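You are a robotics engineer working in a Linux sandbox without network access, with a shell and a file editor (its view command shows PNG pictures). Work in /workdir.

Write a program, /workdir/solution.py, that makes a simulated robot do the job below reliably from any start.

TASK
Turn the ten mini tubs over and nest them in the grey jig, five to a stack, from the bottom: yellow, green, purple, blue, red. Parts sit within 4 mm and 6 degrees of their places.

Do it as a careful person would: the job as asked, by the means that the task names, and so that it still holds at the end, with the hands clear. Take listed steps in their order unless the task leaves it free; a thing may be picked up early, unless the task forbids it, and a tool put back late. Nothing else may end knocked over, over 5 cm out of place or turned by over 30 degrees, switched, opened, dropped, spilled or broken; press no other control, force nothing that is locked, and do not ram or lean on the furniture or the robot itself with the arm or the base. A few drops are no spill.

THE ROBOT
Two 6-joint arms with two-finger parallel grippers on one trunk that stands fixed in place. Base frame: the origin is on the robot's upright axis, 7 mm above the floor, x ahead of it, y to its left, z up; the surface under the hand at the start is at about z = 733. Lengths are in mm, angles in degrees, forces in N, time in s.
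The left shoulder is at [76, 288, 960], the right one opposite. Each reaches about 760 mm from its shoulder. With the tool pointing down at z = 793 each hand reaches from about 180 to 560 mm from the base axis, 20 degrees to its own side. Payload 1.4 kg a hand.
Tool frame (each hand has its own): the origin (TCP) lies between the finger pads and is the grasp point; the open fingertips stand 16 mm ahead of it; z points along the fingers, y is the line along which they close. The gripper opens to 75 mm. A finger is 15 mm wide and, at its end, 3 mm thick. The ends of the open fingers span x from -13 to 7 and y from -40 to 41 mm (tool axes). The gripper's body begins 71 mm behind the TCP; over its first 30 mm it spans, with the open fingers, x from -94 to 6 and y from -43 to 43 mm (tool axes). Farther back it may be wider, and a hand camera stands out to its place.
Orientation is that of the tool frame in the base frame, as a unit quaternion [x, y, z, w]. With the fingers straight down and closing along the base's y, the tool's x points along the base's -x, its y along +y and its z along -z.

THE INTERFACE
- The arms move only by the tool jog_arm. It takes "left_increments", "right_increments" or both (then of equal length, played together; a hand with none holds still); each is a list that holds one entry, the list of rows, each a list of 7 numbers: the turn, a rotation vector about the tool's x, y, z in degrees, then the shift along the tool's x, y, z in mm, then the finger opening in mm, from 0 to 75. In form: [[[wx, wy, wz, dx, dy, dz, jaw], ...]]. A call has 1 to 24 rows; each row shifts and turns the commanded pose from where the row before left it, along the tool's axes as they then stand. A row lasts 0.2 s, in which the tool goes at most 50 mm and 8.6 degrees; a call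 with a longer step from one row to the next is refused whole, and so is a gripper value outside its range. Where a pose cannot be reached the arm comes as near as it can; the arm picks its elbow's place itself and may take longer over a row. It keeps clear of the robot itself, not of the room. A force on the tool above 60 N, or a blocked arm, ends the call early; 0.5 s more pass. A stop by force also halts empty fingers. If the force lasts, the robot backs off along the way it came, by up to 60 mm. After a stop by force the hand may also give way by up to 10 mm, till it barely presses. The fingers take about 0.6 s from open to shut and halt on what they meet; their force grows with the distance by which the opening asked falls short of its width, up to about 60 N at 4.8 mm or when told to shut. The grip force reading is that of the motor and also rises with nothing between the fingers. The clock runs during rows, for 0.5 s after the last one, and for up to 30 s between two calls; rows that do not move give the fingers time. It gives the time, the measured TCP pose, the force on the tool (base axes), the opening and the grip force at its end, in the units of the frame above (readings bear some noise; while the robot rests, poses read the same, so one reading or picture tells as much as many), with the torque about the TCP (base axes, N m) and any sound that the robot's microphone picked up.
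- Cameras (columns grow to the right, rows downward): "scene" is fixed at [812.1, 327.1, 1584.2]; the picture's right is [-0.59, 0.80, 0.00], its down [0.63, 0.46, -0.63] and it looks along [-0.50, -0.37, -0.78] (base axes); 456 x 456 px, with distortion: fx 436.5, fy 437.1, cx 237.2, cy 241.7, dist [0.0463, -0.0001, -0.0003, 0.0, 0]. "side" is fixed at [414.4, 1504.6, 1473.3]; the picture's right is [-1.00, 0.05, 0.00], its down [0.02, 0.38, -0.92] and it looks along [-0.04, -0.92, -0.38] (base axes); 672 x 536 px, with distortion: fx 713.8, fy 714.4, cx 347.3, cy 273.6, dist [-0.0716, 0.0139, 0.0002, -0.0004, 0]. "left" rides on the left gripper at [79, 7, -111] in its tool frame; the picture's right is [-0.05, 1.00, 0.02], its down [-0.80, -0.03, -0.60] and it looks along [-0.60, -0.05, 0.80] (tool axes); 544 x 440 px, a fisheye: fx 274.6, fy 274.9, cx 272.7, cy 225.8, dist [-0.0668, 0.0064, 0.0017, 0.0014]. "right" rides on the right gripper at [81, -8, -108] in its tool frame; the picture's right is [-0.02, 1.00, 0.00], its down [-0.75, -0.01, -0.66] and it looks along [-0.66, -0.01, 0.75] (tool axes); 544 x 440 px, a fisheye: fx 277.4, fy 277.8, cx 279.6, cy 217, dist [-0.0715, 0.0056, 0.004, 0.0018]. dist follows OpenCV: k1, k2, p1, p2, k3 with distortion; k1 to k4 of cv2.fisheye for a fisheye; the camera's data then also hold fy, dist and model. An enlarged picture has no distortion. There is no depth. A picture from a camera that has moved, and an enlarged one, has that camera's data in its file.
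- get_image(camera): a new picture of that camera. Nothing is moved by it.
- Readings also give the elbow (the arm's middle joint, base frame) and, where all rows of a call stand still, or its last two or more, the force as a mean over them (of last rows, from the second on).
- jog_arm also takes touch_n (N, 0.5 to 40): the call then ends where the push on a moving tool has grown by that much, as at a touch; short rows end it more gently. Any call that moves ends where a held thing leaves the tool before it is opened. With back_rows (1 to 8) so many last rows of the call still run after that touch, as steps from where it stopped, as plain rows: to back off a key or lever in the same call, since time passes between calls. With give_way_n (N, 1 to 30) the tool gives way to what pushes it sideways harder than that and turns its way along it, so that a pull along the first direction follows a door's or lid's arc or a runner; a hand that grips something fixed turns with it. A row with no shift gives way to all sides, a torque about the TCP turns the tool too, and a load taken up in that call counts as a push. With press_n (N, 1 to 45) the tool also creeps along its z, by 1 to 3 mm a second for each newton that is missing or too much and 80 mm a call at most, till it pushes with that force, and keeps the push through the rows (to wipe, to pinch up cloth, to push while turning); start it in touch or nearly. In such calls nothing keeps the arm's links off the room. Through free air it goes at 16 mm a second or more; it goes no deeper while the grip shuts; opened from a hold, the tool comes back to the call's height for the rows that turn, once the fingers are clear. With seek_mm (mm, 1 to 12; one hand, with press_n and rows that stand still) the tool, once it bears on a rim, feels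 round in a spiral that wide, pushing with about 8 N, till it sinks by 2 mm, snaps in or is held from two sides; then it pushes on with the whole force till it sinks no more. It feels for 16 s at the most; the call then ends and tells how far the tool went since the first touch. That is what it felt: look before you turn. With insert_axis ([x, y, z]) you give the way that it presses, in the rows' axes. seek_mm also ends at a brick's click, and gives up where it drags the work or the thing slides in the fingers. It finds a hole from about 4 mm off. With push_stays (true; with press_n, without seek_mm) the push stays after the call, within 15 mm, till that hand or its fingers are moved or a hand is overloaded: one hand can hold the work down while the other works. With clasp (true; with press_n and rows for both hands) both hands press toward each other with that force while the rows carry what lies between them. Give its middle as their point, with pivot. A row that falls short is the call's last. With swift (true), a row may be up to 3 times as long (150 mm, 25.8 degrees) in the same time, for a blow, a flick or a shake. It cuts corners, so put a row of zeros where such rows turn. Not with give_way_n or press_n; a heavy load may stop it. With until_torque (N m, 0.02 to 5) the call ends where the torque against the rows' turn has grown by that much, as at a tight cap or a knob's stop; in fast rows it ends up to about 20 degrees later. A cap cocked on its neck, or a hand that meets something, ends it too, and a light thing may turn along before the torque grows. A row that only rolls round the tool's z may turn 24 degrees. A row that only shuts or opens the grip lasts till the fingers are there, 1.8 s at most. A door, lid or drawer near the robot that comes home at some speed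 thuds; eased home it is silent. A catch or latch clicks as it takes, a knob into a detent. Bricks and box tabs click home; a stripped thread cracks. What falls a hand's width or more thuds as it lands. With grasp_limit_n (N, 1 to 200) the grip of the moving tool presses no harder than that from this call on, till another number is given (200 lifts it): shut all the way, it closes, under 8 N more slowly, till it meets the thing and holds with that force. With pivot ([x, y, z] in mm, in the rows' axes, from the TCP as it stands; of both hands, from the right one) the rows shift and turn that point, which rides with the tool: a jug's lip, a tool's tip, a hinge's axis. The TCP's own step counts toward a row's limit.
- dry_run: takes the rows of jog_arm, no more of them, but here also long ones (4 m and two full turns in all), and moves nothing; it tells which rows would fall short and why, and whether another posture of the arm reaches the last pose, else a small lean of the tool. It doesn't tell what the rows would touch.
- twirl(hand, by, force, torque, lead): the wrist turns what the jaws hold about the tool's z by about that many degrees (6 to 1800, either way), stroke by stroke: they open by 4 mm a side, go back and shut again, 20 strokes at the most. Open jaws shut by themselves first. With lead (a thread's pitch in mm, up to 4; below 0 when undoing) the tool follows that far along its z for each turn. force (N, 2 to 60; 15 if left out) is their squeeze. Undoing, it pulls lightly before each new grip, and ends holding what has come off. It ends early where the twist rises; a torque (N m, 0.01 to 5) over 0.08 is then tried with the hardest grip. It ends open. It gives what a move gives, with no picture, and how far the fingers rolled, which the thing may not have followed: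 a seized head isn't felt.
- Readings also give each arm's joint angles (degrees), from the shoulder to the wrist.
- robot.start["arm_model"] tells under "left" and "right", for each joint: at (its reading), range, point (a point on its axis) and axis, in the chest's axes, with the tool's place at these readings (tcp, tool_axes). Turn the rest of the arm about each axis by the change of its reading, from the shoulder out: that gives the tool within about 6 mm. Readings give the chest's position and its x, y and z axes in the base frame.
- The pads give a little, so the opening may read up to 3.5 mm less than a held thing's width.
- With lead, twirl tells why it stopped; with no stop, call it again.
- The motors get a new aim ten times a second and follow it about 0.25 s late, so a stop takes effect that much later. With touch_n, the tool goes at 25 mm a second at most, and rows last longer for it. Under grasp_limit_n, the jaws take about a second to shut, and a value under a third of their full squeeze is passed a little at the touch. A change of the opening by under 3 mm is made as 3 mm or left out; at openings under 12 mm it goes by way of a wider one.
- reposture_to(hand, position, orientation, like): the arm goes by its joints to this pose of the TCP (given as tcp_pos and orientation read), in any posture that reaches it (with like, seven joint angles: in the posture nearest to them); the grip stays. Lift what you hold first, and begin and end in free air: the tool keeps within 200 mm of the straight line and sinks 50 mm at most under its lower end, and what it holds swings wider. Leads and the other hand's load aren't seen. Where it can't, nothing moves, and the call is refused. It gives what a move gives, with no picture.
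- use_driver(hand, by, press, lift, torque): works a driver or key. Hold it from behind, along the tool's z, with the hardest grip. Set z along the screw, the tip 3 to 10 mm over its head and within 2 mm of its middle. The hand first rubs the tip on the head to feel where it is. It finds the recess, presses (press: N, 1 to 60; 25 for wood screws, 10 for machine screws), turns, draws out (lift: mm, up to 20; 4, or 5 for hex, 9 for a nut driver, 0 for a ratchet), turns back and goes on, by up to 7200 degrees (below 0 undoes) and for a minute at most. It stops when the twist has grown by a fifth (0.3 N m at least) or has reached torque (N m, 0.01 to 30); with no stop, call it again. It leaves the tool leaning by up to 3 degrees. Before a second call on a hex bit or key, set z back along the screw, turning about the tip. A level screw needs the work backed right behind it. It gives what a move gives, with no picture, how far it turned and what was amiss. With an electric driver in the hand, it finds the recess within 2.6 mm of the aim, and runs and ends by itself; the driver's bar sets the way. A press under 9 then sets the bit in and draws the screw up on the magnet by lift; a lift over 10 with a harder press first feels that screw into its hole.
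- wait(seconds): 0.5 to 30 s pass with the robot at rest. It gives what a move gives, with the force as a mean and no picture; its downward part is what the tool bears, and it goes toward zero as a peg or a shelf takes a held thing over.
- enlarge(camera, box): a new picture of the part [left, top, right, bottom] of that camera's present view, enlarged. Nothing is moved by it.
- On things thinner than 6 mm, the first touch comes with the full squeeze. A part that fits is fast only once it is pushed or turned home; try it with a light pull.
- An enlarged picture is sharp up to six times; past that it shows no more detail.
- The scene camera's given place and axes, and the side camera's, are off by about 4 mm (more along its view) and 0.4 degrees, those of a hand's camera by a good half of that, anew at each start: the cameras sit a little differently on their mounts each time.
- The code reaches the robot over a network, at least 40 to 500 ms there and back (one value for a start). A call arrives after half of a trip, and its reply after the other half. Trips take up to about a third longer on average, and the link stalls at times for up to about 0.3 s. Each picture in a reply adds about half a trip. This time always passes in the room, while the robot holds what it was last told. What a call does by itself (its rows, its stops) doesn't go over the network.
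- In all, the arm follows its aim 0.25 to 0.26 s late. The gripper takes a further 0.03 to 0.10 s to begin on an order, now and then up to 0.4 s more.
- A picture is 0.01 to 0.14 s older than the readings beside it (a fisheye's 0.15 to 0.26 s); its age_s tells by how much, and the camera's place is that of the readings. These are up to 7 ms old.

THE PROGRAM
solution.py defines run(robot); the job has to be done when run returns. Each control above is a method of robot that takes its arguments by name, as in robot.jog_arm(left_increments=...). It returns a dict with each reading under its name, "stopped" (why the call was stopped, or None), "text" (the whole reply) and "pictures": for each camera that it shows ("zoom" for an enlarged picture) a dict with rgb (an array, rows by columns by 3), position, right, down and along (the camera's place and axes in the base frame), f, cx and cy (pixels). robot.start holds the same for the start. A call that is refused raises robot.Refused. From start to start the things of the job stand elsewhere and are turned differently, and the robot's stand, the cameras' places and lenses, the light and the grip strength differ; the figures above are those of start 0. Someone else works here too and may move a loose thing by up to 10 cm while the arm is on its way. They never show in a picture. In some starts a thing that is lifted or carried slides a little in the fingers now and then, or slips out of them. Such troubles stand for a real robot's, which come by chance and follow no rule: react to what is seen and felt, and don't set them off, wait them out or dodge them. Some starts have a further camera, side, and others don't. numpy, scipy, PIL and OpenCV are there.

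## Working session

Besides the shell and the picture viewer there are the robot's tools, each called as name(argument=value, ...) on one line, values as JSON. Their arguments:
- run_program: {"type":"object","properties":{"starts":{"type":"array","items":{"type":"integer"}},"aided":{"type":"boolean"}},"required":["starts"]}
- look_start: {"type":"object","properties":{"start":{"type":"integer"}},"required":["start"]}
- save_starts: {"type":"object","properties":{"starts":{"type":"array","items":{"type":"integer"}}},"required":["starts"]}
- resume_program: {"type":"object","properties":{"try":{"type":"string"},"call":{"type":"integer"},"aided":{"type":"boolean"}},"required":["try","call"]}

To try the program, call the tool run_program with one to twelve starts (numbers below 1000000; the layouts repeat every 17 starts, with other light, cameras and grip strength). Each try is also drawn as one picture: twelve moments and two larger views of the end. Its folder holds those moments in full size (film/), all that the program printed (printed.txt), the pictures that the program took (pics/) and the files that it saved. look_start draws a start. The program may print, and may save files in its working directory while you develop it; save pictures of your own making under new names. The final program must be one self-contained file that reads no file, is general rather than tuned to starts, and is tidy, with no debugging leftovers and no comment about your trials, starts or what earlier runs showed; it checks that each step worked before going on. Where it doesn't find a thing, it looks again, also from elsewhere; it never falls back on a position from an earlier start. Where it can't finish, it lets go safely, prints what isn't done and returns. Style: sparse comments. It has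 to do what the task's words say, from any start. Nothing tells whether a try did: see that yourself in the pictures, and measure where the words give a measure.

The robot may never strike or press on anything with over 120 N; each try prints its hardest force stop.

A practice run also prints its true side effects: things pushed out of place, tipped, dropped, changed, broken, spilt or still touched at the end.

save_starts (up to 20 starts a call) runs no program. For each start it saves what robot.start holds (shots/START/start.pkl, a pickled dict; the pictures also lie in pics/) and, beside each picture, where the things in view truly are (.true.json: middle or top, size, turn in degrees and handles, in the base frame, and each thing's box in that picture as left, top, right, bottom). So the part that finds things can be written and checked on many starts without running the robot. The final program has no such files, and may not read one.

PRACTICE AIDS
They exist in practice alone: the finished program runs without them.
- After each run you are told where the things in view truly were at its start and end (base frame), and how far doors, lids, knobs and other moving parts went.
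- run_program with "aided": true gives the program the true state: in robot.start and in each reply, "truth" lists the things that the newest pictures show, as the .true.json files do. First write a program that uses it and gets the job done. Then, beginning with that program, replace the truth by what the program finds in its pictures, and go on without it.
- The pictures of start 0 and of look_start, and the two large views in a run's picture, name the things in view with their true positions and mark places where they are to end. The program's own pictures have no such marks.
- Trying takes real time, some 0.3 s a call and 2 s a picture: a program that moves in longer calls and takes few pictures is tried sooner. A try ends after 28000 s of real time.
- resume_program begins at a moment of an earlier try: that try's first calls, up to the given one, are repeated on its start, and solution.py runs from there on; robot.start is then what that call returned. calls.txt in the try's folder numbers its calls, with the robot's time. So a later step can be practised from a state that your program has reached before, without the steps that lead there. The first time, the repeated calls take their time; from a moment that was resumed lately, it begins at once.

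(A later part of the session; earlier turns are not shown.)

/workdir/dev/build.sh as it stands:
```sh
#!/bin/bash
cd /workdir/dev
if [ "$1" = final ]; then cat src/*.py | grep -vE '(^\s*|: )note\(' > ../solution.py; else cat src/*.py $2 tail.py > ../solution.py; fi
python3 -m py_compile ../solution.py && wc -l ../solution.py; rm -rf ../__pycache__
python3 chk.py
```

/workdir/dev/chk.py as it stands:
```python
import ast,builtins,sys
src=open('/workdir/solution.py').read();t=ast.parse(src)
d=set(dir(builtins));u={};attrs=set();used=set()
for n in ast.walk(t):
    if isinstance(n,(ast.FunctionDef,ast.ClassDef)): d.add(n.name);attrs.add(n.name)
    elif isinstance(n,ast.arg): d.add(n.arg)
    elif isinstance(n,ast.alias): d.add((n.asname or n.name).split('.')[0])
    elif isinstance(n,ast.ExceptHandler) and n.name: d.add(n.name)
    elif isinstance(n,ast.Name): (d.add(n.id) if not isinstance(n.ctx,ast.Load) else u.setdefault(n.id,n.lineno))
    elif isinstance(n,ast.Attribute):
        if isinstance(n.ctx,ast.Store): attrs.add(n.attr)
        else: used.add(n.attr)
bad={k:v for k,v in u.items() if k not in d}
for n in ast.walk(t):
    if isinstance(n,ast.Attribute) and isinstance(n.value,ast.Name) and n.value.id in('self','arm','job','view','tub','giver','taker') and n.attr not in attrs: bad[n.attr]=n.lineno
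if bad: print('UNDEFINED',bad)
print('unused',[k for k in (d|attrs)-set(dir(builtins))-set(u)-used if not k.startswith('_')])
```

```bash
cd /workdir/dev; cat src/40_arm* src/45_bench*
```

```text
class Trouble(Exception):
    """A step did not work."""


class Arm:
    """One arm: a turning base, three parallel hinges and a wrist whose last two axes meet."""

    def __init__(self, name, start):
        self.name, self.side = name, 1 if name == "left" else -1
        model = start["arm_model"][name]
        at, self.limits, points, axes = (np.array(model[key])[JOINTS] for key in ("at", "range", "point", "axis"))
        T = pose(np.array(start["chest axes"]).T, start["chest position"])
        self.points, self.axes = np.zeros((6, 3)), np.zeros((6, 3))
        for k, axis in enumerate(unit(axes)):
            self.points[k], self.axes[k] = apply(T, points[k]), (T[:3, :3] @ axis).round()
            T = T @ hinge(points[k], axis * (SQUARE[k] - at[k]))
        self.points[:, 1] = self.points[0, 1]
        self.end = pose((T[:3, :3] @ np.array(model["tool_axes"]).T).round(), apply(T, model["tcp"]))
        self.wrist = np.r_[self.points[5, :2], self.points[4, 2]]
        self.read(start)
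        self.mount = inv(self.tool) @ View(name, start).T
        self.aim, self.heading, self.jaw = self.q, np.zeros(6), OPEN
        self.friction = np.ones((2, 6))  # as a share of the usual, for either way of turning
        self.load = None
        self.jig = None  # where the jig lies by this arm's readings
        self.skew = None  # from the camera's pose as read to its true one, at a lookout

    def read(self, reply):
        turned = Rotation.from_quat(reply[self.name + "_orientation"]).as_matrix()
        self.locate(pose(turned, reply[self.name + "_tcp_pos"]))
        self.opening = reply[self.name + "_opening"]

    def locate(self, tool):
        self.tool, self.q = tool, self.solve(tool)

    def forward(self, q):
        T = np.eye(4)
        for angle, point, axis in zip(q - SQUARE, self.points, self.axes):
            T = T @ hinge(point, axis * angle)
        return T @ self.end

    def solve(self, tool):
        """Joint angles for a tool pose, whatever the joints' ranges; the arm is straight if it is too far."""
        foot, shoulder, elbow, forearm_end = self.points[:4]
        wrist = apply(tool @ inv(self.end), self.wrist) - foot
        swivel = np.degrees(np.arctan2(wrist[1], wrist[0]))
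        back = rot([0, 0, -swivel])
        R = back @ tool[:3, :3] @ self.end[:3, :3].T
        pitch, lean, roll = np.degrees(np.arctan2([R[0, 2], -R[1, 2], R[1, 0]], [R[2, 2], norm(R[1, :2]), R[1, 1]]))
        target = back @ wrist + foot - shoulder - rot([0, pitch, 0]) @ (self.wrist - forearm_end)
        target, upper, fore = (complex(v[2], v[0]) for v in (target, elbow - shoulder, forearm_end - elbow))
        bend = np.arccos(np.clip((abs(target) ** 2 - abs(upper) ** 2 - abs(fore) ** 2) / abs(2 * upper * fore), -1, 1))
        second = bend - np.angle(fore / upper)
        first, second = np.degrees([np.angle(target / (upper + fore * np.exp(1j * second))), second])
        third = (pitch - first - second + 270) % 360 - 270
        return SQUARE + self.axes.sum(1) * [swivel, first, second, third, lean, roll]

    def inverse(self, tool):
        q = self.solve(tool)
        if self.slack(q) < -4:
            raise Trouble(f"a pose is out of the {self.name} hand's reach")
        return q

    def slack(self, q):
        return min(np.min(q - self.limits[:, 0]), np.min(self.limits[:, 1] - q), (q[2] - 18) / 2) - 2.5

    def ease(self, *poses):
        """Degrees left to the nearest joint end at these poses; negative if one is out of reach."""
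        return min(self.slack(self.solve(T)) for T in poses)

    def line(self, goal, start=None):
        """Joint path along a straight line of the tool."""
        start = self.tool if start is None else start
        distance, angle = gap(start, goal)
        shares = np.linspace(0, 1, int(max(distance / 10, angle / 3)) + 2)
        return [self.solve(start)] + [self.inverse(blend(start, goal, share)) for share in shares[1:]]

    def swing(self, goal, start=None):
        """Joint path on which all joints turn evenly."""
        return list(np.linspace(self.q if start is None else self.solve(start), self.inverse(goal), 16))

    def cleared(self, T):
        """A tool pose, lifted till the hand and its load pass over everything on the table."""
        lowest = T[2, 3] - 45
        if self.load:
            lowest = min(lowest, apply(T @ self.load.in_hand, box(*zip(-TUB, TUB)))[:, 2].min())
        return shift(z=max(CARRY_Z - lowest, 0)) @ T

    def raised(self, T):
        """A cleared pose over T, drawn in and tilted outward as far as the joints need."""
        out = unit((T[:3, 3] - self.points[0]) * [1, 1, 0])
        poses = (pose(rot(2 * k * np.cross(out, UP)) @ T[:3, :3], T[:3, 3] - 10 * k * out) for k in range(16))
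        return next((raised for raised in map(self.cleared, poses) if self.ease(raised) > 3), T)

    def across(self, goal, start):
        """A swing at a clear height, its outward bulge taken out as far as the joints allow."""
        poses = [self.forward(q) for q in self.swing(goal, start)]
        chord = np.linspace(start[0, 3], goal[0, 3], len(poses))
        for share in (1.0, 0.75, 0.5, 0.0):
            path = [self.solve(self.cleared(shift(share * min(x - T[0, 3], 0)) @ T)) for T, x in zip(poses, chord)]
            if min(map(self.slack, path)) > 0:
                break
        return path

    def travel(self, goal):
        """Joint path that goes up, across and down."""
        first, last = self.raised(self.tool), self.raised(goal)
        return self.swing(first) + self.across(last, first) + self.swing(goal, last)

    def trail(self, q):
        """The joints' usual friction in this posture; the shoulder's grows with its load."""
        reach = norm((apply(self.forward(q) @ inv(self.end), self.wrist) - self.points[0])[:2])
        return TRAIL * [1, max(reach / 350, 0.7), 1, 1, 1, 1]

    def rows(self, path, speed):
        """Rows for a joint path; each joint is aimed ahead of it by as much as it has lately trailed."""
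        path = np.array(path)
        poses = [self.forward(q) for q in path]
        costs = [max(d / speed, a / 7, 1e-6) for d, a in map(gap, poses, poses[1:])]
        marks = np.r_[0, np.cumsum(costs)]
        count = int(marks[-1]) + (3 if marks[-1] > 1 else 1)
        pace = np.minimum(np.minimum(np.arange(1, count + 1), np.arange(count, 0, -1)), 3)
        lead, last, rows = self.aim - self.q, self.q, []
        ways = np.array([[1], [-1]])
        felt = np.where(self.heading == ways, np.clip(ways * lead / self.trail(last), 0.4, 1.9), self.friction)
        self.friction += 0.3 * (felt - self.friction)
        for mark in np.cumsum(pace) / pace.sum() * marks[-1]:
            q = np.array([np.interp(mark, marks, angles) for angles in path.T])
            wanted = np.where(q > last, felt[0], -felt[1]) * self.trail(q)
            lead = lead + (wanted - lead) * np.minimum(np.abs(q - last) / 0.12, 1)
            aim = np.clip(q + lead, self.limits[:, 0] + 0.5, self.limits[:, 1] - 0.5)
            rows += steps(self.forward(self.aim), self.forward(aim), self.jaw)
            self.aim, self.heading, last = aim, np.clip(self.heading + (q - last) / 0.06, -1, 1), q
        return rows


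def steps(A, B, jaw):
    distance, angle = gap(A, B)
    count = int(max(distance / 49, angle / 8.4)) + 1
    moves = [inv(blend(A, B, k / count)) @ blend(A, B, (k + 1) / count) for k in range(count)]
    return [np.r_[rotvec(T[:3, :3]), T[:3, 3], jaw].tolist() for T in moves]


class Rig:
    """Both arms and the cameras."""

    def __init__(self, robot):
        self.robot = robot
        self.arms = [Arm(name, robot.start) for name in ("left", "right")]

    def other(self, arm):
        return self.arms[arm is self.arms[0]]

    def jog(self, rows, **options):
        try:
            reply = self.robot.jog_arm(**{arm.name + "_increments": [part] for arm, part in rows.items()}, **options)
        except self.robot.Refused as refusal:
            self.anchor()
            raise Trouble(f"a move was refused: {refusal}") from None
        for arm in self.arms:
            arm.read(reply)
        if reply["stopped"] or "out of reach" in reply["text"]:
            short = max(np.abs(arm.aim - arm.q).max() for arm in rows)
            self.anchor()
            if reply["stopped"] or short > 5:
                raise Trouble(reply["stopped"] or "a move fell short")

    def anchor(self):
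        """Make the commanded poses the measured ones, as rows count from the commanded pose."""
        for arm in self.arms:
            arm.aim, arm.heading = arm.q, np.zeros(6)
            with suppress(self.robot.Refused):
                self.robot.reposture_to(
                    hand=arm.name,
                    position=arm.tool[:3, 3].tolist(),
                    orientation=Rotation.from_matrix(arm.tool[:3, :3]).as_quat().tolist(),
                    like=np.insert(arm.q, 2, 0).tolist(),
                )

    def follow(self, paths, speed=36.0, rest=3):
        rows = {arm: arm.rows(path, speed) for arm, path in paths.items()}
        count = max(map(len, rows.values())) + rest
        for arm, part in rows.items():
            part += [[0.0] * 6 + [arm.jaw]] * (count - len(part))
        for first in range(0, count, 24):
            self.jog({arm: part[first : first + 24] for arm, part in rows.items()})

    def go(self, arm, goal, speed=14.0, within=np.inf):
        """Go straight to a pose, and make up for what is left beyond `within` mm along its axes."""
        for _ in range(3):
            self.follow({arm: arm.line(goal)}, speed)
            left = np.abs(inv(goal) @ arm.tool)[:3, 3]
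            if (left < within).all():
                return
            if left.max() > 18:
                raise Trouble(f"something holds the {arm.name} hand back")

    def lower(self, arm, goal, doubt):
        """Go down in steps, from `doubt` mm over a pose to as far under it, till something holds the hand up."""
        for height in range(doubt, -doubt - 1, -8):
            self.go(arm, shift(z=height) @ goal, 10, within=4 if height == doubt else np.inf)
            if height < doubt and arm.tool[2, 3] > goal[2, 3] + height + 5:
                break
        note("landed", height, arm.tool[2, 3] - goal[2, 3])
        return shift(z=height) @ goal

    def grip(self, arm, opening, **options):
        arm.jaw = float(opening)
        self.jog({arm: [[0.0] * 6 + [arm.jaw]] * 3}, **options)

    def look(self, camera):
        return View(camera, self.robot.get_image(camera=camera))


DOWN = turn(y=180)
SHELF = Shape([box((-80, 165), (-428, 428), (800, 862))], spacing=500)  # the slab that carries the arms
AREA = (150, 870, -720, 720)  # what either hand may reach
MIDDLE = (250, 700, -290, 290)  # what both may reach
LOOKOUTS = ((280, 240, 1035, 10), (400, 200, 985, 5), (330, 430, 1020, 10), (260, 170, 965, -10))  # x, y, z, pitch
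RESTING = (DOWN, turn(), turn(x=74), turn(y=73))
TUMBLED = [
    turn(x=tilt) @ turn(z=spin)
    for tilt in range(0, 181, 15)
    for spin in np.arange(0, 179, 15 / (np.sin(np.radians(tilt)) + 1e-6))
]
FINE, LOOSE, ROUGH = (3, 3, 3, 2, 2, 2), (8, 8, 8, 7, 7, 7), (12, 12, 12, 4, 4, 5)  # spreads of a fit
FAINT, SEEN, SURE, AGREED, CERTAIN = 0.27, 0.36, 0.45, 0.52, 0.6  # scores of a fit


class Tub:
    def __init__(self, colour, T):
        self.colour, self.T, self.in_hand = colour, T, None
        self.squeeze = 0.0  # share of its width by which it gives in a grip
        self.edges = 0.0  # share of its edges that showed at the last look


def best(fits):
    return max(fits, key=lambda found: found.score, default=Fit(np.eye(4), 0.0, 0.0, 0.0))


def merit(found):
    """A fit's score, lessened where much of the thing is hidden."""
    return found.score * min(1, 1.3 * found.cover)


def seated(T, seat, slack):
    x, y, z = apply(inv(seat), T[:3, 3]) / slack
    return np.hypot(x, y) < 4.5 and -7 < z < 5 and gap(alike(T, seat), seat)[1] < 3.5 * slack


def around(T, reach):
    return T[0, 3] - reach, T[0, 3] + reach, T[1, 3] - reach, T[1, 3] + reach


class Bench(Rig):
    """What lies where, as far as the cameras have shown it."""

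    def __init__(self, robot):
        super().__init__(robot)
        self.jig, self.loose, self.stacks = None, [], {1: 0, -1: 0}
        self.hues = {camera: dict(HUES) for camera in robot.start["pictures"]}
        self.lookouts = cycle(LOOKOUTS)
        self.set_scale(1.0)

    def set_scale(self, scale):
        self.scale, self.half = scale, TUB * scale
        self.tub_shape, self.jig_shape = tub_shape(scale), jig_shape(scale)

    def seat(self, pocket, level=None):
        """A nested tub's pose in the jig's frame; without a level, that of the next one."""
        level = self.stacks[pocket] if level is None else level
        return shift(0, pocket * POCKET_Y * self.scale, self.half[2] + level * NEST_STEP * self.scale) @ turn(z=180)

    def open_pockets(self):
        return [pocket for pocket, count in self.stacks.items() if count == min(self.stacks.values())]

    def nested(self, jig, but=0):
        """Poses of the nested tubs, but for so many from the top of each stack."""
        return [jig @ self.seat(pocket, level) for pocket, count in self.stacks.items() for level in range(count - but)]

    def room(self, points, tub):
        """How far these points keep from the jig and from all tubs but this one."""
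        tubs = self.nested(self.jig) + [other.T for other in self.loose if other is not tub]
        things = [(self.jig_shape, self.jig)] + [(self.tub_shape, T) for T in tubs]
        near = [(shape, T) for shape, T in things if norm(points - T[:3, 3], axis=1).min() < 170]
        return min((shape.distance(apply(inv(T), points)).min() for shape, T in near), default=50)

    def known(self, colour):
        """Poses of the tubs of a colour, each with the distance within which a sighting is that same tub."""
        level = ORDER.index(colour)
        seats = [self.jig @ self.seat(pocket, level) for pocket, count in self.stacks.items() if count > level]
        return [(T, 25) for T in seats] + [(tub.T, 70) for tub in self.loose if tub.colour == colour]

    def missing(self, colour):
        return len(self.known(colour)) < len(self.stacks)

    def behind(self, view, poses):
        """The same view, with what tubs at these poses hide left out."""
        view = copy(view)
        view.blockers = view.blockers + [(self.tub_shape, T, 2.0) for T in poses]
        return view

    def stances(self, tilts, height=None):
        """Poses of a tub on the table or with its middle at some height, turned all ways round."""
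        poses = []
        for tilt in tilts:
            z = height or TABLE_Z - apply(tilt, np.vstack(self.tub_shape.solids))[:, 2].min()
            angles = range(0, 180 if abs(tilt[2, 2]) > 0.99 else 360, 10)
            poses += [shift(z=z) @ turn(z=angle) @ tilt for angle in angles]
        return poses

    def hand_view(self, arm):
        view = self.look(arm.name)
        arm.locate(view.T @ inv(arm.mount))
        view.blockers = [(finger_shape(arm.opening), arm.tool, 2.0), (SHELF, np.eye(4), 0.0)]
        return view

    def match(self, view, colour, near, spread, guesses=4, squeeze=0.0):
        """Fit a tub near a pose, and keep up with how this camera renders its colour."""
        known, shape = self.hues[view.camera], tub_shape(self.scale, squeeze)
        found = fit(view, shape, near, spread, [known[colour]], guesses)
        hue = inner_hue(view, shape, found.T)
        if hue is None or colour_of(hue) != colour:
            return found._replace(score=0.0)
        if hue_gap(hue, known[colour]) > 5:
            found = best([found, fit(view, shape, found.T, np.multiply(spread, 0.5), [hue], 1)])
        if found.score > SURE:
            known[colour] = hue
        return found

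    def see(self, view, tub, spread, edges=0.0):
        """Bring a tub's pose up to date."""
        found = self.match(view, tub.colour, tub.T, spread, 6, tub.squeeze)
        if found.score < SURE:
            wide = self.match(view, tub.colour, tub.T, np.multiply(spread, 2), 16, tub.squeeze)
            found = wide if 0.9 * wide.score > found.score else found
        if found.score < 0.22 or found.edges < max(edges, 0.45):
            raise Trouble(f"a {tub.colour} tub is not where it was expected")
        tub.T = found.T

    def see_jig(self, view, near, spread):
        """Fit the jig together with the tubs that are nested in it."""
        shape = reduce(lambda whole, T: whole.joined(self.tub_shape, T), self.nested(np.eye(4)), self.jig_shape)
        hues = [GREY] + [self.hues[view.camera][colour] for colour in ORDER[: max(self.stacks.values())]]
        found = Fit(near, 0.0, 0.0, 0.0)
        for wide, guesses, trust in ((spread, 8, 1.0), (np.multiply(spread, 2), 24, 0.95)):
            fine = fit(view, shape, fit(view, shape, near, wide, hues, guesses).T, FINE, hues)
            found = fine if trust * fine.score > found.score else found
            if found.score > SURE:
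                break
        if found.score < FAINT:
            raise Trouble("the jig is not where it was expected")
        return found.T

    def check_stack(self, view, jig, pocket, slack):
        """Make sure that the top tub sits in its seat; if it doesn't, it counts as loose again."""
        level = self.stacks[pocket] - 1
        if level < 0:
            return
        seat = jig @ self.seat(pocket, level)
        found = self.match(self.behind(view, self.nested(jig, 1)), ORDER[level], seat, (4, 4, 4, 4, 3, 2), 6)
        note("RESULT" if slack == 1 else "top", level, inv(seat) @ found.T)
        if found.score < 0.3 or not seated(found.T, seat, slack):
            self.stacks[pocket] = level
            self.loose.append(Tub(ORDER[level], self.jig @ inv(jig) @ found.T))
            raise Trouble(f"a {ORDER[level]} tub does not sit in its seat")

    def sightings(self, view, colour, places, spread, likely=()):
        """Fits of a tub near some likely poses, and in places that are each given by stances and an area."""
        searched = [T for place in places for T in search(view, self.tub_shape, *place, view.paint(colour), 6)]
        fits = [self.match(view, colour, T, spread, 2) for T in searched]
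        fits += [self.match(view, colour, T, spread, 10) for T in likely]
        return [found for found in fits if found.score > 0.25 and found.cover > 0.4]

    def plausible(self, T):
        """From 1 for a tub that rests on something to 0 for one that floats or is sunk in."""
        points = apply(T, self.tub_shape.points)
        room = self.room(points, None)
        clear = min(points[:, 2].min() - TABLE_Z, max(room, 0) if T[2, 2] > 0.5 else room)
        return np.exp(-((max(abs(clear) - 8, 0) / 30) ** 2))

    def spot(self, view, tub):
        """Fit a tub in a view from above it, or search for it nearby."""
        found = self.match(view, tub.colour, tub.T, ROUGH, 10)
        if found.score > SURE:
            return found
        jig = self.jig
        with suppress(Trouble):
            jig = self.see_jig(view, jig, ROUGH)
        places, likely = [(self.stances(RESTING), around(tub.T, 140))], (tub.T, jig @ inv(self.jig) @ tub.T)
        others = self.sightings(self.behind(view, self.nested(jig)), tub.colour, places, LOOSE, likely)
        ratings = [merit(found)] + [merit(other) * (0.9 - gap(other.T, tub.T)[0] / 800) for other in others]
        note("searched", found.score, max(ratings), [found, *others][np.argmax(ratings)].T)
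        return [found, *others][np.argmax(ratings)]

    def search_jig(self, view, area, spread):
        stances = [shift(z=TABLE_Z + PLATE[2]) @ turn(z=angle) for angle in range(-90, 90, 6)]
        likely = search(view, self.jig_shape, stances, area, view.likeness(GREY), 4)
        return best(fit(view, self.jig_shape, T, spread, [GREY]) for T in likely)

    def look_out(self):
        """Views of the table from the scene camera and from both hands, each time from another place."""
        x, y, z, pitch = next(self.lookouts)
        for arm in sorted(self.arms, key=lambda arm: arm.side * arm.tool[1, 3]):
            arm.jaw = OPEN
            self.follow({arm: arm.travel(shift(x, y * arm.side, z) @ turn(y=-pitch) @ DOWN)})
        return [self.look("scene")] + [self.hand_view(arm) for arm in self.arms]

    def align(self, view, arm):
        """Correct a hand camera's pose by the jig that it shows."""
        with suppress(Trouble):
            if arm.skew is None:
                near = self.search_jig(view, around(self.jig, 140), ROUGH).T
            else:
                near = view.T @ inv(view.T @ arm.skew) @ self.jig
            seen = self.see_jig(view, near, (8, 8, 8, 2, 2, 2))
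            arm.skew = inv(view.T) @ self.jig @ inv(seen) @ view.T
            if arm.jig is None:
                arm.jig = pose(seen[:3, :3], blend(seen, self.jig, 0.5)[:3, 3])
            note("skew", arm.name, arm.skew)
        if arm.skew is not None:
            view.T = view.T @ arm.skew
            view.blockers[0] = (finger_shape(arm.opening), view.T @ inv(arm.mount), 2.0)

    def gauge(self, views):
        """The size of the things, from how large the tubs look in the fixed camera."""
        sizes = []
        for view, colour in product(views, ORDER):
            eye = view.T[:3, 3]
            for T in search(view, self.tub_shape, self.stances([DOWN]), AREA, view.paint(colour), 2):
                trials = (pose(T[:3, :3], eye + (T[:3, 3] - eye) * k) for k in (0.93, 0.965, 1, 1.035, 1.07))
                found = best(self.match(view, colour, near, (8, 8, 8, 0.5, 0.5, 4), 1) for near in trials)
                sizes.append((found.score * found.cover, (eye[2] - T[2, 3]) / (eye[2] - found.T[2, 3])))
        sizes = [size for score, size in sorted(sizes)[-7:] if score > 0.3]
        if sizes:
            self.set_scale(self.scale * np.median(sizes))

    def survey(self):
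        scenes = [View("scene", self.robot.start)]
        for _ in LOOKOUTS:
            scene, *hands = self.look_out()
            scenes.append(scene)
            self.gauge(scenes)
            jig = best(self.search_jig(view, MIDDLE, (4, 4, 1, 0.1, 0.1, 3)) for view in scenes)
            if jig.score < 0.3:
                jig = best(self.search_jig(view, MIDDLE, ROUGH) for view in hands)
            if jig.score > 0.3:
                break
        else:
            raise Trouble("the jig was not found")
        self.jig = jig.T
        note("scale", self.scale, "jig", jig.score, self.jig)
        for view, arm in zip(hands, self.arms):
            self.align(view, arm)
        for colour in ORDER:
            places = [(self.stances([DOWN]), AREA)]
            self.adopt(colour, self.candidates(scenes + hands, colour, places, (5, 5, 4, 1.5, 1.5, 4)), AGREED)

    def candidates(self, views, colour, places, spread, likely=()):
        """Poses of tubs of a colour, each with a rating of how well the views agree on it."""
        for view in views:
            for found in self.sightings(view, colour, places, spread, likely):
                others = [self.match(v, colour, found.T, (6, 6, 6, 2, 2, 2), 1) for v in views if v is not view]
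                yield norm([merit(one) for one in (found, *others)], 3) * self.plausible(found.T), found.T

    def adopt(self, colour, candidates, least):
        for rating, T in sorted(candidates, key=lambda item: -item[0]):
            apart = all(gap(T, other)[0] > reach for other, reach in self.known(colour))
            if apart and rating > 0.42: note("   ", colour, rating, T, "TAKEN" if rating > least and self.missing(colour) else "rejected")
            if apart and rating > least and self.missing(colour):
                self.loose.append(Tub(colour, T))

    def perches(self, views, colour):
        """Places for a tub that lies on other things: where all views show its colour."""
        grid = np.mgrid[AREA[0] : AREA[1] : 18, AREA[2] : AREA[3] : 18, TABLE_Z + 10 : TABLE_Z + 180 : 18]
        points, filled = grid.reshape(3, -1).T, 1.0
        for view in views:
            like = sample(view.likeness(self.hues[view.camera][colour]), view.project(points))
            filled *= np.where(view.visible(points), like, 0.5)
        filled = gaussian_filter(filled.reshape(grid.shape[1:]), 1.2, mode="constant").ravel()
        for _ in range(3):
            middle = points[filled.argmax()]
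            note("perch", middle, filled.max())
            filled[norm(points - middle, axis=1) < 80] = 0
            yield self.stances(TUMBLED, middle[2]), around(shift(*middle), 36)

    def find(self, colour):
        """Look for the missing tubs of a colour, however they may lie."""
        candidates = []
        for _ in LOOKOUTS:
            scene, *hands = self.look_out()
            for view, arm in zip(hands, self.arms):
                self.align(view, arm)
            views = [self.behind(view, self.nested(self.jig)) for view in (scene, *hands)]
            places = [(self.stances(RESTING), AREA), *self.perches(views, colour)]
            seats = [self.jig @ self.seat(pocket) for pocket in self.open_pockets()]
            candidates += self.candidates(views, colour, places, LOOSE, seats)
            self.adopt(colour, candidates, CERTAIN)
            if not self.missing(colour):
                return
        self.adopt(colour, candidates, SEEN)
        if all(tub.colour != colour for tub in self.loose):
            raise Trouble(f"a {colour} tub was not found")
```

```bash
cd /workdir/dev; cat src/50_job* tail.py
```

```text
Plan = namedtuple("Plan", "cost arm grasp way", defaults=[None])  # with a way, the tub is shoved along it
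BASE_DEPTH, RIM_DEPTH, HOVER, RETREAT = 22.0, 20.0, 72.0, 45.0
PITCHES = (-20, -10, 0, 10, 20, 27, 34, 42)
PATIENCE = 9  # setbacks in a row
FLIPS = (turn(), turn(z=180))
OPEN_HAND, SHUT_HAND = finger_shape(OPEN).points, finger_shape(20).points


def cheapest(options):
    return min(options, key=lambda option: option[0])


class Job(Bench):
    """The steps of the work, and the ways back from a setback."""

    def __init__(self, robot):
        super().__init__(robot)
        self.spots, self.setbacks, self.chance = [], 0, np.random.default_rng(0)

    def park(self, arm):
        goal = shift(340, 400 * arm.side, 1000) @ turn(y=-25) @ DOWN
        if gap(arm.tool, goal)[0] > 30:
            self.follow({arm: arm.travel(goal)}, rest=0)

    def base_grasp(self, pitch, along):
        """Tool pose in a tub's frame for a grip across its base, so far from its middle."""
        return shift(along - 5 * np.sign(pitch), 0, BASE_DEPTH - self.half[2]) @ turn(y=-pitch) @ shift(z=-TIP)

    def rim_grasp(self, wall, pitch):
        """Tool pose in a tub's frame for a pinch of one long wall."""
        along = np.interp(pitch, (-20, 10, 42), (-15, 20, 35))
        tips = shift(along, wall * (self.half[1] - 6.5), self.half[2] - RIM_DEPTH)
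        return tips @ turn(x=180 - wall * DRAFT) @ turn(y=-pitch) @ shift(z=-TIP)

    def strain(self, arm, tool, tub, hand=SHUT_HAND):
        """Cost of working at a tool pose, for joints near their ends and for things in the hand's way."""
        if tool[2, 2] > -0.6 or (ease := arm.ease(tool, shift(z=90) @ tool)) < 1:
            return np.inf
        camera = apply(tool, arm.mount[:3, 3] + box(*[(-16, 16)] * 3))
        probes = np.r_[camera, apply(tool, hand)]
        shelf = min(SHELF.distance(probes + height * UP).min() for height in (0, 45, 90))
        if shelf < 6:
            return np.inf
        room = min(shelf - 6, probes[:, 2].min() - TABLE_Z + 10, self.room(camera, tub), self.room(probes, tub) + 14)
        return max(0, 16 - ease) ** 2 / 8 + max(0, 18 - room) ** 2 / 10

    def outline(self, T):
        return apply(T, self.tub_shape.points[::3])

    def crowding(self, points, tub):
        """Cost of bringing a tub or a hand to these points."""
        return max(0, 20 - self.room(points, tub), 20 - SHELF.distance(points).min()) ** 2 / 10

    def best_pocket(self, arm, grasp, tub):
        """Cost and pocket for setting down a tub that is held like this."""
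        options = []
        for pocket in self.open_pockets():
            cost = self.strain(arm, self.jig @ self.seat(pocket) @ shift(z=NEST_STEP) @ grasp, tub)
            options.append((cost + 15 * (pocket != arm.side), pocket))
        return min(options)

    def plan_pinch(self, arm, tub, wanted):
        """How to take a tub over from the other hand; the wall that is then on top suits the wrists best."""
        plans = []
        for wall, pitch in product((1, -1), PITCHES[3:]):
            grasp = self.rim_grasp(wall, pitch)
            cost = self.best_pocket(arm, grasp, tub)[0] + 0.4 * abs(pitch - wanted) + 25 * (wall != arm.side)
            plans.append(Plan(cost, arm, grasp))
        return cheapest(plans)

    def grasps(self, arm, tub):
        """The ways to grip a tub, each with the cost of getting it into the jig from there."""
        if tub.T[2, 2] < 0:
            onward = min(self.plan_pinch(self.other(arm), tub, 20).cost, 60)
            for pitch, along in product((*PITCHES, 48), (0, 15, -15, 36)):
                yield self.base_grasp(pitch, along), onward + 0.3 * abs(pitch - 15) + 0.6 * abs(along)
        else:
            for pitch, wall in product(PITCHES, (1, -1)):
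                grasp = self.rim_grasp(wall, pitch)
                yield grasp, min(self.best_pocket(arm, grasp, tub)[0], 60) + 0.3 * abs(pitch - 15)

    def plan_pick(self, tub):
        plans = []
        for arm in self.arms:
            for (grasp, cost), flip in product(self.grasps(arm, tub), FLIPS):
                tool = tub.T @ flip @ grasp
                strain = self.strain(arm, tool, tub, OPEN_HAND if tub.T[2, 2] < 0 else SHUT_HAND)
                if strain < 50 and abs(tub.T[2, 2]) > 0.5:
                    cost += strain + 8 * tool[0, 0] - arm.side * (tool[1, 3] - self.jig[1, 3]) / 15
                    plans.append(Plan(cost + self.whim(), arm, flip @ grasp))
        stubborn = self.setbacks % 4 == 3 and tub.T[2, 2] < -0.9 and gap(tub.T, self.jig)[0] > 130
        plan = cheapest(plans) if plans and not stubborn else self.plan_shove(tub)
        if plan.cost == np.inf:
            raise Trouble(f"a {tub.colour} tub is out of reach")
        note("plan", plan.arm.name, plan.cost, plan.grasp, plan.way, "tub", tub.T)
        return plan

    def whim(self):
        """A chance cost, so that a plan which has failed is not just repeated."""
        return 1.5 * min(self.setbacks, 4) * self.chance.normal()

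    def awkwardness(self, T, tub):
        return self.crowding(self.outline(T), tub) / 4 + norm((T[:2, 3] - (430, 0)) * (0.6, 0.2)) + self.whim()

    def plan_shove(self, tub):
        """Tip over a tub that lies on its side, or drag one by its base to where there is more room."""
        opening = tub.T[:3, 2]
        if abs(opening[2]) < 0.7:
            ahead = unit(opening * [1, 1, 0]) * (-1 if opening[2] > -0.2 else 1)
            points = apply(tub.T, self.tub_shape.points)
            top = points[points[:, 2] > points[:, 2].max() - 8].mean(0)
            way, touches = 80 * ahead + 28 * UP, [top - 28 * ahead - 28 * UP]
        else:
            ways = [length * rot([0, 0, angle])[:, 0] for length in (45, 80) for angle in range(0, 360, 20)]
            way = min(ways, key=lambda way: self.awkwardness(shift(*way) @ tub.T, tub))
            touches = [apply(tub.T, (0, 0, -self.half[2])) + reach * unit(way) for reach in (5, 20)]
        plans = []
        for arm, touch, pitch, yaw in product(self.arms, touches, (-30, *PITCHES, 50), (0, -45, 45, -90, 90)):
            out = touch - arm.points[0]
            tool = shift(*touch) @ turn(z=np.degrees(np.arctan2(out[1], out[0]))) @ turn(y=-pitch)
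            tool = tool @ DOWN @ turn(z=yaw) @ shift(z=-TIP)
            cost = self.strain(arm, tool, tub) + self.strain(arm, shift(*way) @ tool, tub)
            plans.append(Plan(cost + abs(pitch - 10) / 3 + abs(yaw) / 10 + self.whim(), arm, inv(tub.T) @ tool, way))
        return cheapest(plans)

    def approach(self, tub):
        """Bring a hand over a tub, following it if it has been moved; gives the plan and the pose seen."""
        for _ in range(4):
            plan = self.plan_pick(tub)
            arm = plan.arm
            self.park(self.other(arm))
            arm.jaw = OPEN
            self.follow({arm: arm.travel(shift(z=90) @ tub.T @ plan.grasp)})
            view = self.hand_view(arm)
            found = self.spot(view, tub)
            distance, angle = gap(alike(found.T, tub.T), tub.T)
            as_planned = distance < 45 and angle < 15
            if found.score < (FAINT if as_planned and tub.T[2, 2] < -0.95 else SEEN):
                break
            tub.T, tub.edges = alike(found.T, tub.T), found.edges * found.cover
            hand = OPEN_HAND if plan.way is None and tub.T[2, 2] < 0 else SHUT_HAND
            if as_planned and self.strain(arm, tub.T @ plan.grasp, tub, hand) < np.inf:
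                return plan, view
        raise Trouble(f"a {tub.colour} tub is not where it was seen")

    def shove(self, arm, tub, grasp, way):
        tool, arm.jaw = tub.T @ grasp, 14.0
        if way[2] > 0:
            self.go(arm, shift(z=40) @ tool, within=4)
            self.go(arm, tool, 6)
        else:
            tool = self.lower(arm, tool, 24)
        self.go(arm, shift(*way) @ tool, 10)
        self.go(arm, shift(z=70) @ arm.tool)

    def take(self, arm, tub, grasp, edges=0.0):
        """Close in on a tub that this hand has just seen, grip it and check the grip."""
        by_rim = grasp[2, 2] < 0
        outside = shift(z=RIM_DEPTH + 12 if by_rim else -BASE_DEPTH - 12) @ grasp
        arm.jaw = 44.0 if by_rim else OPEN
        for _ in range(3):
            self.go(arm, tub.T @ outside, within=(6, 3, 6))
            self.see(self.hand_view(arm), tub, (4, 4, 4, 2, 2, 2), edges)
            note("outside", inv(tub.T @ outside) @ arm.tool)
            if abs((inv(tub.T @ outside) @ arm.tool)[1, 3]) < (8 if by_rim else 3.5):
                break
        self.go(arm, tub.T @ grasp, 8, within=(5, 2, 3))
        self.grip(arm, 0, grasp_limit_n=RIM_FORCE if by_rim else BASE_FORCE)
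        width = 2 * BASE[1] * self.scale + 9
        least, most = (3, 9.5) if by_rim else (width - 12, width + 4)
        note("gripped", arm.opening, width)
        if not least < arm.opening < most:
            raise Trouble(f"the fingers did not close properly on a {tub.colour} tub")
        if not by_rim:
            tub.squeeze = round(max(1 - arm.opening / width, 0.0), 2)
        self.see(self.hand_view(arm), tub, (4, 4, 4, 2, 2, 2))
        tub.T = alike(tub.T, arm.tool)
        tub.in_hand, arm.load = inv(arm.tool) @ tub.T, tub
        note("taken", grasp @ tub.in_hand)

    def lift(self, arm, surveyed):
        """Lift the held tub, drawing it away from the slab and from its neighbours."""
        tub, options = arm.load, []
        points = np.r_[self.outline(tub.T), apply(arm.tool, finger_shape(arm.opening).points)]
        if gap(surveyed, tub.T)[0] < 45:
            points += (surveyed - tub.T)[:3, 3]  # the arm's readings are further off than the survey
        for x, y in product((-40, -25, -12, 0, 12, 25, 40), repeat=2):
            aside = shift(x, y, 15) @ arm.tool
            crowding = sum(self.crowding(points + (x, y, z), tub) for z in (15, 40, 65, 90))
            options.append((crowding + min(self.strain(arm, aside, tub), 60) + np.hypot(x, y) / 5, aside))
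        aside = cheapest(options)[1]
        note("lift", (aside - arm.tool)[:3, 3], options[24][0], cheapest(options)[0])
        self.follow({arm: arm.line(aside) + arm.line(shift(z=85) @ aside, aside)}, 20, rest=0)

    def see_load(self, arm):
        """Look where the held tub sits in the fingers now."""
        view, tub = self.hand_view(arm), arm.load
        tub.T = arm.tool @ tub.in_hand
        self.see(view, tub, (4, 3, 4, 3, 4, 2))
        if max(gap(tub.in_hand, inv(arm.tool) @ tub.T)) > 3.5: note("slid", inv(tub.in_hand) @ inv(arm.tool) @ tub.T)
        tub.in_hand = inv(arm.tool) @ tub.T
        return view

    def meeting(self, giver, give, taker, take):
        """A tub's pose between the hands that leaves both wrists room to adjust."""

        def place(u):
            x, y, z, yaw, tilt, roll = np.array([420, 0, 1045, 0, -88, 0]) + u * [60, 50, 50, 15, 10, 20]
            side = giver.side
            return shift(x, y * side, z) @ turn(z=yaw * side) @ turn(y=roll) @ turn(x=tilt * side) @ DOWN

        def cost(u):
            T = place(u)
            giving = giver.ease(T @ give, T @ shift(z=-RETREAT) @ give)
            taking = taker.ease(T @ take, *(T @ shift(z=HOVER) @ turn(x=error) @ take for error in (-7, 7)))
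            return u @ u - min(giving, taking, 20) + 5 * max(0, 4 - giving)

        u = np.zeros(6)
        for _ in range(2):
            u = minimize(cost, u, method="Nelder-Mead", options={"initial_simplex": u + np.eye(7, 6), "maxfev": 250}).x
        note("meeting", u, u @ u - cost(u))
        return place(u)

    def hand_over(self, giver):
        taker, tub = self.other(giver), giver.load
        grasp = self.plan_pinch(taker, tub, max(20, 35 - rotvec(tub.in_hand[:3, :3])[1])).grasp
        narrowed = shift(y=-grasp[1, 3] * tub.squeeze)
        place = self.meeting(giver, inv(tub.in_hand), taker, grasp)
        self.follow({giver: giver.travel(place @ inv(tub.in_hand))})
        tub.T = giver.tool @ tub.in_hand
        away = tub.T @ shift(z=-RETREAT) @ inv(tub.in_hand)
        taker.jaw = 44.0
        self.follow({taker: taker.swing(place @ shift(z=HOVER) @ grasp)})
        self.see(self.hand_view(taker), tub, (15, 15, 15, 6, 6, 7))
        self.take(taker, tub, narrowed @ grasp)
        giver.load, tub.in_hand, tub.squeeze = None, tub.in_hand @ narrowed, 0.0
        self.grip(giver, OPEN)
        self.follow({giver: giver.line(away)}, 14, rest=0)
        self.park(giver)
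        return taker

    def offset(self, arm, pocket, spread, check=False):
        """The held tub's pose relative to its seat, from one picture of both."""
        view = self.behind(self.see_load(arm), [arm.load.T])
        arm.jig = self.see_jig(view, arm.jig, spread)
        if check:
            self.check_stack(view, arm.jig, pocket, slack=2)
        note("over seat", inv(arm.jig @ self.seat(pocket)) @ arm.load.T)
        return inv(arm.jig @ self.seat(pocket)) @ arm.load.T

    def place(self, arm):
        tub = arm.load
        cost, pocket = self.best_pocket(arm, inv(tub.in_hand), tub)
        note("pocket", arm.name, pocket, cost, inv(tub.in_hand))
        if cost > 100:
            raise Trouble(f"a {tub.colour} tub cannot be set in the jig as it is held")
        first = self.stacks[pocket] == 0
        entry = (12 if first else 2 * TUB[2] - NEST_STEP) * self.scale + 5
        if arm.jig is None:
            arm.jig = self.jig

        def over_seat(x, y, z):
            return arm.jig @ self.seat(pocket) @ shift(x, y, z) @ inv(tub.in_hand)

        self.follow({arm: arm.travel(over_seat(0, 0, entry + 40))})
        self.offset(arm, pocket, (12, 12, 10, 3, 3, 3), check=True)
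        drift = np.zeros(2)
        for _ in range(3):
            for _ in range(4):
                self.go(arm, over_seat(*-drift, entry), 10, within=3)
                error = self.offset(arm, pocket, FINE)[:2, 3] + drift
                if np.abs(error).max() < (2.5 if first else 4):
                    break
            depth = self.half[2] - apply(inv(tub.in_hand), (7, 0, TIP))[2]
            self.go(arm, over_seat(*-drift, -1 if first else max(3, depth + 2 - NEST_STEP)), 8)
            if not first:
                break
            *error, height = self.offset(arm, pocket, FINE)[:3, 3]
            if height < 5.5 or np.abs(error).max() < 1.8:
                break
            drift += 0.7 * np.array(error)
        self.release(arm)
        view = self.hand_view(arm)
        arm.jig = self.see_jig(self.behind(view, [arm.jig @ self.seat(pocket)]), arm.jig, FINE)
        self.stacks[pocket] += 1
        self.check_stack(view, arm.jig, pocket, slack=1)
        self.check_stack(view, arm.jig, -pocket, slack=2)

    def release(self, arm):
        """Open the fingers and draw them out of or off the tub."""
        arm.load = None
        self.grip(arm, min(arm.opening + 24, OPEN))
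        up = unit(UP - arm.tool[2, 1] * arm.tool[:3, 1])
        self.go(arm, shift(*65 * up) @ arm.tool)

    def put_down(self, arm):
        """Set the held tub on a free spot where one stood before."""
        tub, options = arm.load, []
        stance = turn() if tub.in_hand[2, 2] > 0 else turn(x=180)
        for spot, yaw in product(self.spots, range(0, 360, 20)):
            T = spot @ turn(z=yaw) @ stance
            crowding = self.crowding(self.outline(T), tub)
            for pitch in (0, -7, 7, -15, 15) if crowding < 60 else ():
                tool = shift(z=TABLE_Z + self.half[2] + abs(pitch) - T[2, 3]) @ T @ turn(y=pitch) @ inv(tub.in_hand)
                cost = self.strain(arm, tool, tub, OPEN_HAND) + 2 * crowding + abs(pitch) + self.whim()
                options.append((cost + norm(T[:2, 3] - (420, 0)) / 10, tool))
        cost, tool = cheapest(options + [(np.inf, None)])
        if cost == np.inf:
            raise Trouble(f"there is no place to put a {tub.colour} tub down")
        note("put down", cost, tool @ tub.in_hand)
        self.park(self.other(arm))
        self.follow({arm: arm.travel(shift(z=70) @ tool)}, rest=0)
        self.lower(arm, tool, 40)
        self.anchor()
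        self.loose.append(Tub(tub.colour, arm.tool @ tub.in_hand))
        self.release(arm)

    def let_go(self, arm):
        if arm.load:
            self.grip(arm, 0)
        if arm.load and arm.opening > 2:
            self.put_down(arm)
        else:
            arm.load = None
            self.grip(arm, min(arm.opening + 30, OPEN))
            if abs(arm.tool[1, 3]) < 150 or arm.tool[2, 3] < TABLE_Z + 150:
                self.go(arm, arm.tool @ shift(z=-40))

    def free_hands(self):
        """Draw empty hands back and put down what the others hold."""
        for arm in sorted(self.arms, key=lambda arm: (arm.load is not None, arm.opening)):
            for _ in range(3):
                with suppress(Trouble):
                    self.let_go(arm)
                if not arm.load:
                    break

    def deliver(self, tub):
        """Get a tub into the jig from wherever it lies."""
        surveyed = tub.T
        try:
            (_, arm, grasp, way), view = self.approach(tub)
        finally:
            self.loose.remove(tub)
        if tub.T[2, 2] > 0.95 and gap(tub.T, self.jig)[0] < 150:
            jig = self.see_jig(self.behind(view, [tub.T]), self.jig, ROUGH)
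            for pocket in self.open_pockets():
                if seated(tub.T, jig @ self.seat(pocket), slack=1.25):
                    note("RESULT", self.stacks[pocket], inv(jig @ self.seat(pocket)) @ alike(tub.T, jig @ self.seat(pocket)))
                    self.stacks[pocket] += 1
                    self.check_stack(view, jig, -pocket, slack=2)
                    return
        if way is not None:
            self.shove(arm, tub, grasp, way)
            raise Trouble(f"a {tub.colour} tub could not be gripped where it lay")
        self.take(arm, tub, grasp, 0.8 * tub.edges)
        self.lift(arm, surveyed)
        if tub.T[2, 2] < 0:
            arm = self.hand_over(arm)
        self.place(arm)

    def work(self):
        self.survey()
        self.spots, most = [tub.T for tub in self.loose], 0
        while min(self.stacks.values()) < len(ORDER):
            colour = ORDER[min(self.stacks.values())]
            note("=====", colour)
            try:
                if self.missing(colour):
                    self.find(colour)
                tubs = [tub for tub in self.loose if tub.colour == colour]
                self.deliver(min(tubs, key=lambda tub: gap(tub.T, self.jig)[0]))
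                if sum(self.stacks.values()) > most:
                    most, self.setbacks = sum(self.stacks.values()), 0
            except Trouble as trouble:
                note("TROUBLE", trouble)
                self.setbacks += 1
                if self.setbacks > PATIENCE:
                    raise
                self.free_hands()


def run(robot):
    job = Job(robot)
    try:
        job.work()
    except Trouble as trouble:
        print(f"Not done: {10 - sum(job.stacks.values())} of the ten tubs are not nested ({trouble}).")
        job.free_hands()
    for arm in job.arms:
        with suppress(Trouble):
            job.park(arm)


# ---- development only ----
import pickle as _pk, os as _os, sys as _sys, traceback as _tb
_log = open("log.txt", "w"); _rec = []; _state = {"t": 0}
def _fmt(x):
    if isinstance(x, np.ndarray) and x.shape == (4, 4): return f"{np.round(x[:3,3],1).tolist()}{np.round(rotvec(x[:3,:3]),1).tolist()}".replace(",", "")
    if isinstance(x, np.ndarray): return str(np.round(x, 1).tolist()).replace(",", "")
    if isinstance(x, (float, np.floating)): return f"{x:.3g}" if abs(x) < 1 else f"{x:.4g}"
    return str(x)
def note(*a):
    print(f"{len(_rec):3d} t{_state['t']:.0f}", *map(_fmt, a), file=_log, flush=True)
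class _Spy:
    def __init__(s, robot): s._r = robot; s.start = robot.start; s.Refused = robot.Refused
    def __getattr__(s, name):
        def call(**k):
            try: r = getattr(s._r, name)(**k)
            except s.Refused as e: note("!! refused", name, str(e)[:200]); raise
            _rec.append((name, k, r)); _state["t"] = r.get("t", _state["t"])
            x = [l for l in r["text"].split("\n") if not l.startswith(("left_", "right_", "chest", "t:", "taken", "every row")) and "joints allow" not in l and "of its own" not in l]
            if x or r["stopped"]: note("!!", name, str(x)[:200])
            return r
        return call
_fit = fit; _fits = []
def fit(view, shape, start, spread, hue, guesses=4, **k):  
    F = _fit(view, shape, start, spread, hue, guesses, **k)
    if guesses > 2:
        fr = _sys._getframe(1)
        while fr.f_code.co_name in ('match','see','<listcomp>','<genexpr>','see_jig'): fr = fr.f_back
        kind = "tub" if len(shape.solids) == 2 else "jig"
        note("     fit", fr.f_code.co_name, kind, F.score, F.edges, F.cover, inv(start) @ F.T)
        def px(T):
            eye = view.T[:3, 3]; seen = shape.edges_from(apply(inv(T), eye)); P = apply(T, shape.points[seen]); keep = np.ones(len(P), bool)
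            for o, pl, m in view.blockers: keep &= ~o.crossed(apply(inv(pl), eye), apply(inv(pl), P), margin=m)
            return view.project(P[keep]).astype(np.float32)
        _fits.append(dict(call=getattr(view, "_call", 0), who=fr.f_code.co_name, kind=kind, start=start, spread=spread, hue=hue, T=F.T, score=F[1:], px=px(F.T), px0=px(start)))
    return F
_vinit = View.__init__
def _vi(s, *a, **k): _vinit(s, *a, **k); s._call = len(_rec)
View.__init__ = _vi
_run = run
def run(robot):
    try: _run(_Spy(robot))
    except Exception: print(_tb.format_exc()[-900:]); note(_tb.format_exc())
    finally:
        for _, _, r in _rec:
            for p in r["pictures"].values(): p.pop("rgb", None)
        _pk.dump(dict(start=robot.start, rec=_rec, fits=_fits), open("rec.pkl", "wb"))
```

```bash
cd /workdir/dev; ./build.sh; cat vw.py sm.sh lg.sh; ls ../runs/026_start205 ../runs/026_start205/pics | head -60; ls ../shots | head -100
```

```text
1378 ../solution.py
unused []
exec(open('load.py').read())
from rl import Run
import re
def note(*a):pass
class Case:
    def __init__(s,name):
        s.R=R=Run(name);s.L=open(R.d+'/log.txt').read()
        class Rb: start=R.start
        s.j=Job(Rb);s.j.set_scale(float(re.search(r'scale ([\d.]+)',s.L)[1]))
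    def view(s,c):
        R=s.R;cam=R.cam(c);v=View(cam,{'pictures':{cam:R.pic(c)}})
        if cam!='scene':
            s.arm=arm=s.j.arms[cam=='right'];s.tool=v.T@inv(arm.mount);s.opening=R.reading(c)[cam+'_opening']
            v.blockers=[(finger_shape(s.opening),s.tool,2.),(SHELF,np.eye(4),0.)]
        return v
    def fits(s,c,kind='tub'): return [f for f in s.R.fits if f['call']==c and f['kind']==kind]
    def colour(s,c): return [m[1] for m in re.findall(r'(\d+) t\d+ ===== (\w+)',s.L) if int(m[0])<c][-1]
#!/bin/bash
# summary of runs: ./sm.sh 014
for d in /workdir/runs/$1*; do echo "## $d"; grep -E "${2:-scale|!!|TROUBLE|Error|searched|slid}" $d/log.txt | cut -c1-170; grep RESULT $d/log.txt | awk '{printf "%s ", $4}'; tail -1 $d/log.txt | cut -c1-60; done
#!/bin/bash
awk -v a=$2 -v b=$3 '$1>=a && $1<=b' /workdir/runs/$1/log.txt | cut -c1-150 | sed 's/  */ /g'
../runs/026_start205:
calls.txt
film
film.png
pics
printed.txt
solution.py

../runs/026_start205/pics:
000_left.json
000_left.png
000_right.json
000_right.png
000_scene.json
000_scene.png
000_side.json
000_side.png
004_scene.json
004_scene.png
005_left.json
005_left.png
006_right.json
006_right.png
010_scene.json
010_scene.png
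011_left.json
011_left.png
012_right.json
012_right.png
016_scene.json
016_scene.png
017_left.json
017_left.png
018_right.json
018_right.png
022_scene.json
022_scene.png
023_left.json
023_left.png
024_right.json
024_right.png
028_scene.json
028_scene.png
029_left.json
029_left.png
030_right.json
030_right.png
034_left.json
034_left.png
037_left.json
037_left.png
042_left.json
042_left.png
047_right.json
047_right.png
049_right.json
049_right.png
053_right.json
053_right.png
059_right.json
0
1
10
11
12
13
14
15
16
2
3
4
5
6
7
8
9
```

run_program(starts=[205,213])

```text
start 205: the program ran to its end; ended at 1737 s after 316 calls; force stops 0; side effects: none; picture: runs/027_start205/film.png
truly, at the start (base frame, mm): 
truly, at the end (base frame, mm): 
Not done: 9 of the ten tubs are not nested (a yellow tub is not where it was seen).

start 213: the program ran to its end; ended at 773 s after 357 calls; force stops 0; side effects: none; picture: runs/027_start213/film.png
truly, at the start (base frame, mm): 
truly, at the end (base frame, mm): mini tub middle [521.0, 59.0, 774.0], turned 13.0 degrees; mini tub middle [496.0, 177.0, 774.0], turned 13.0 degrees; mini tub middle [496.0, 177.0, 785.0], turned -167.0 degrees; mini tub middle [521.0, 59.0, 785.0], turned 13.0 degrees; mini tub middle [521.0, 59.0, 797.0], turned 13.0 degrees; mini tub middle [496.0, 177.0, 796.0], turned 13.0 degrees; mini tub middle [496.0, 177.0, 808.0], turned 13.0 degrees; mini tub middle [521.0, 59.0, 808.0], turned 13.0 degrees; mini tub middle [521.0, 59.0, 819.0], turned 13.0 degrees; mini tub middle [496.0, 177.0, 819.0], turned 13.0 degrees
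```

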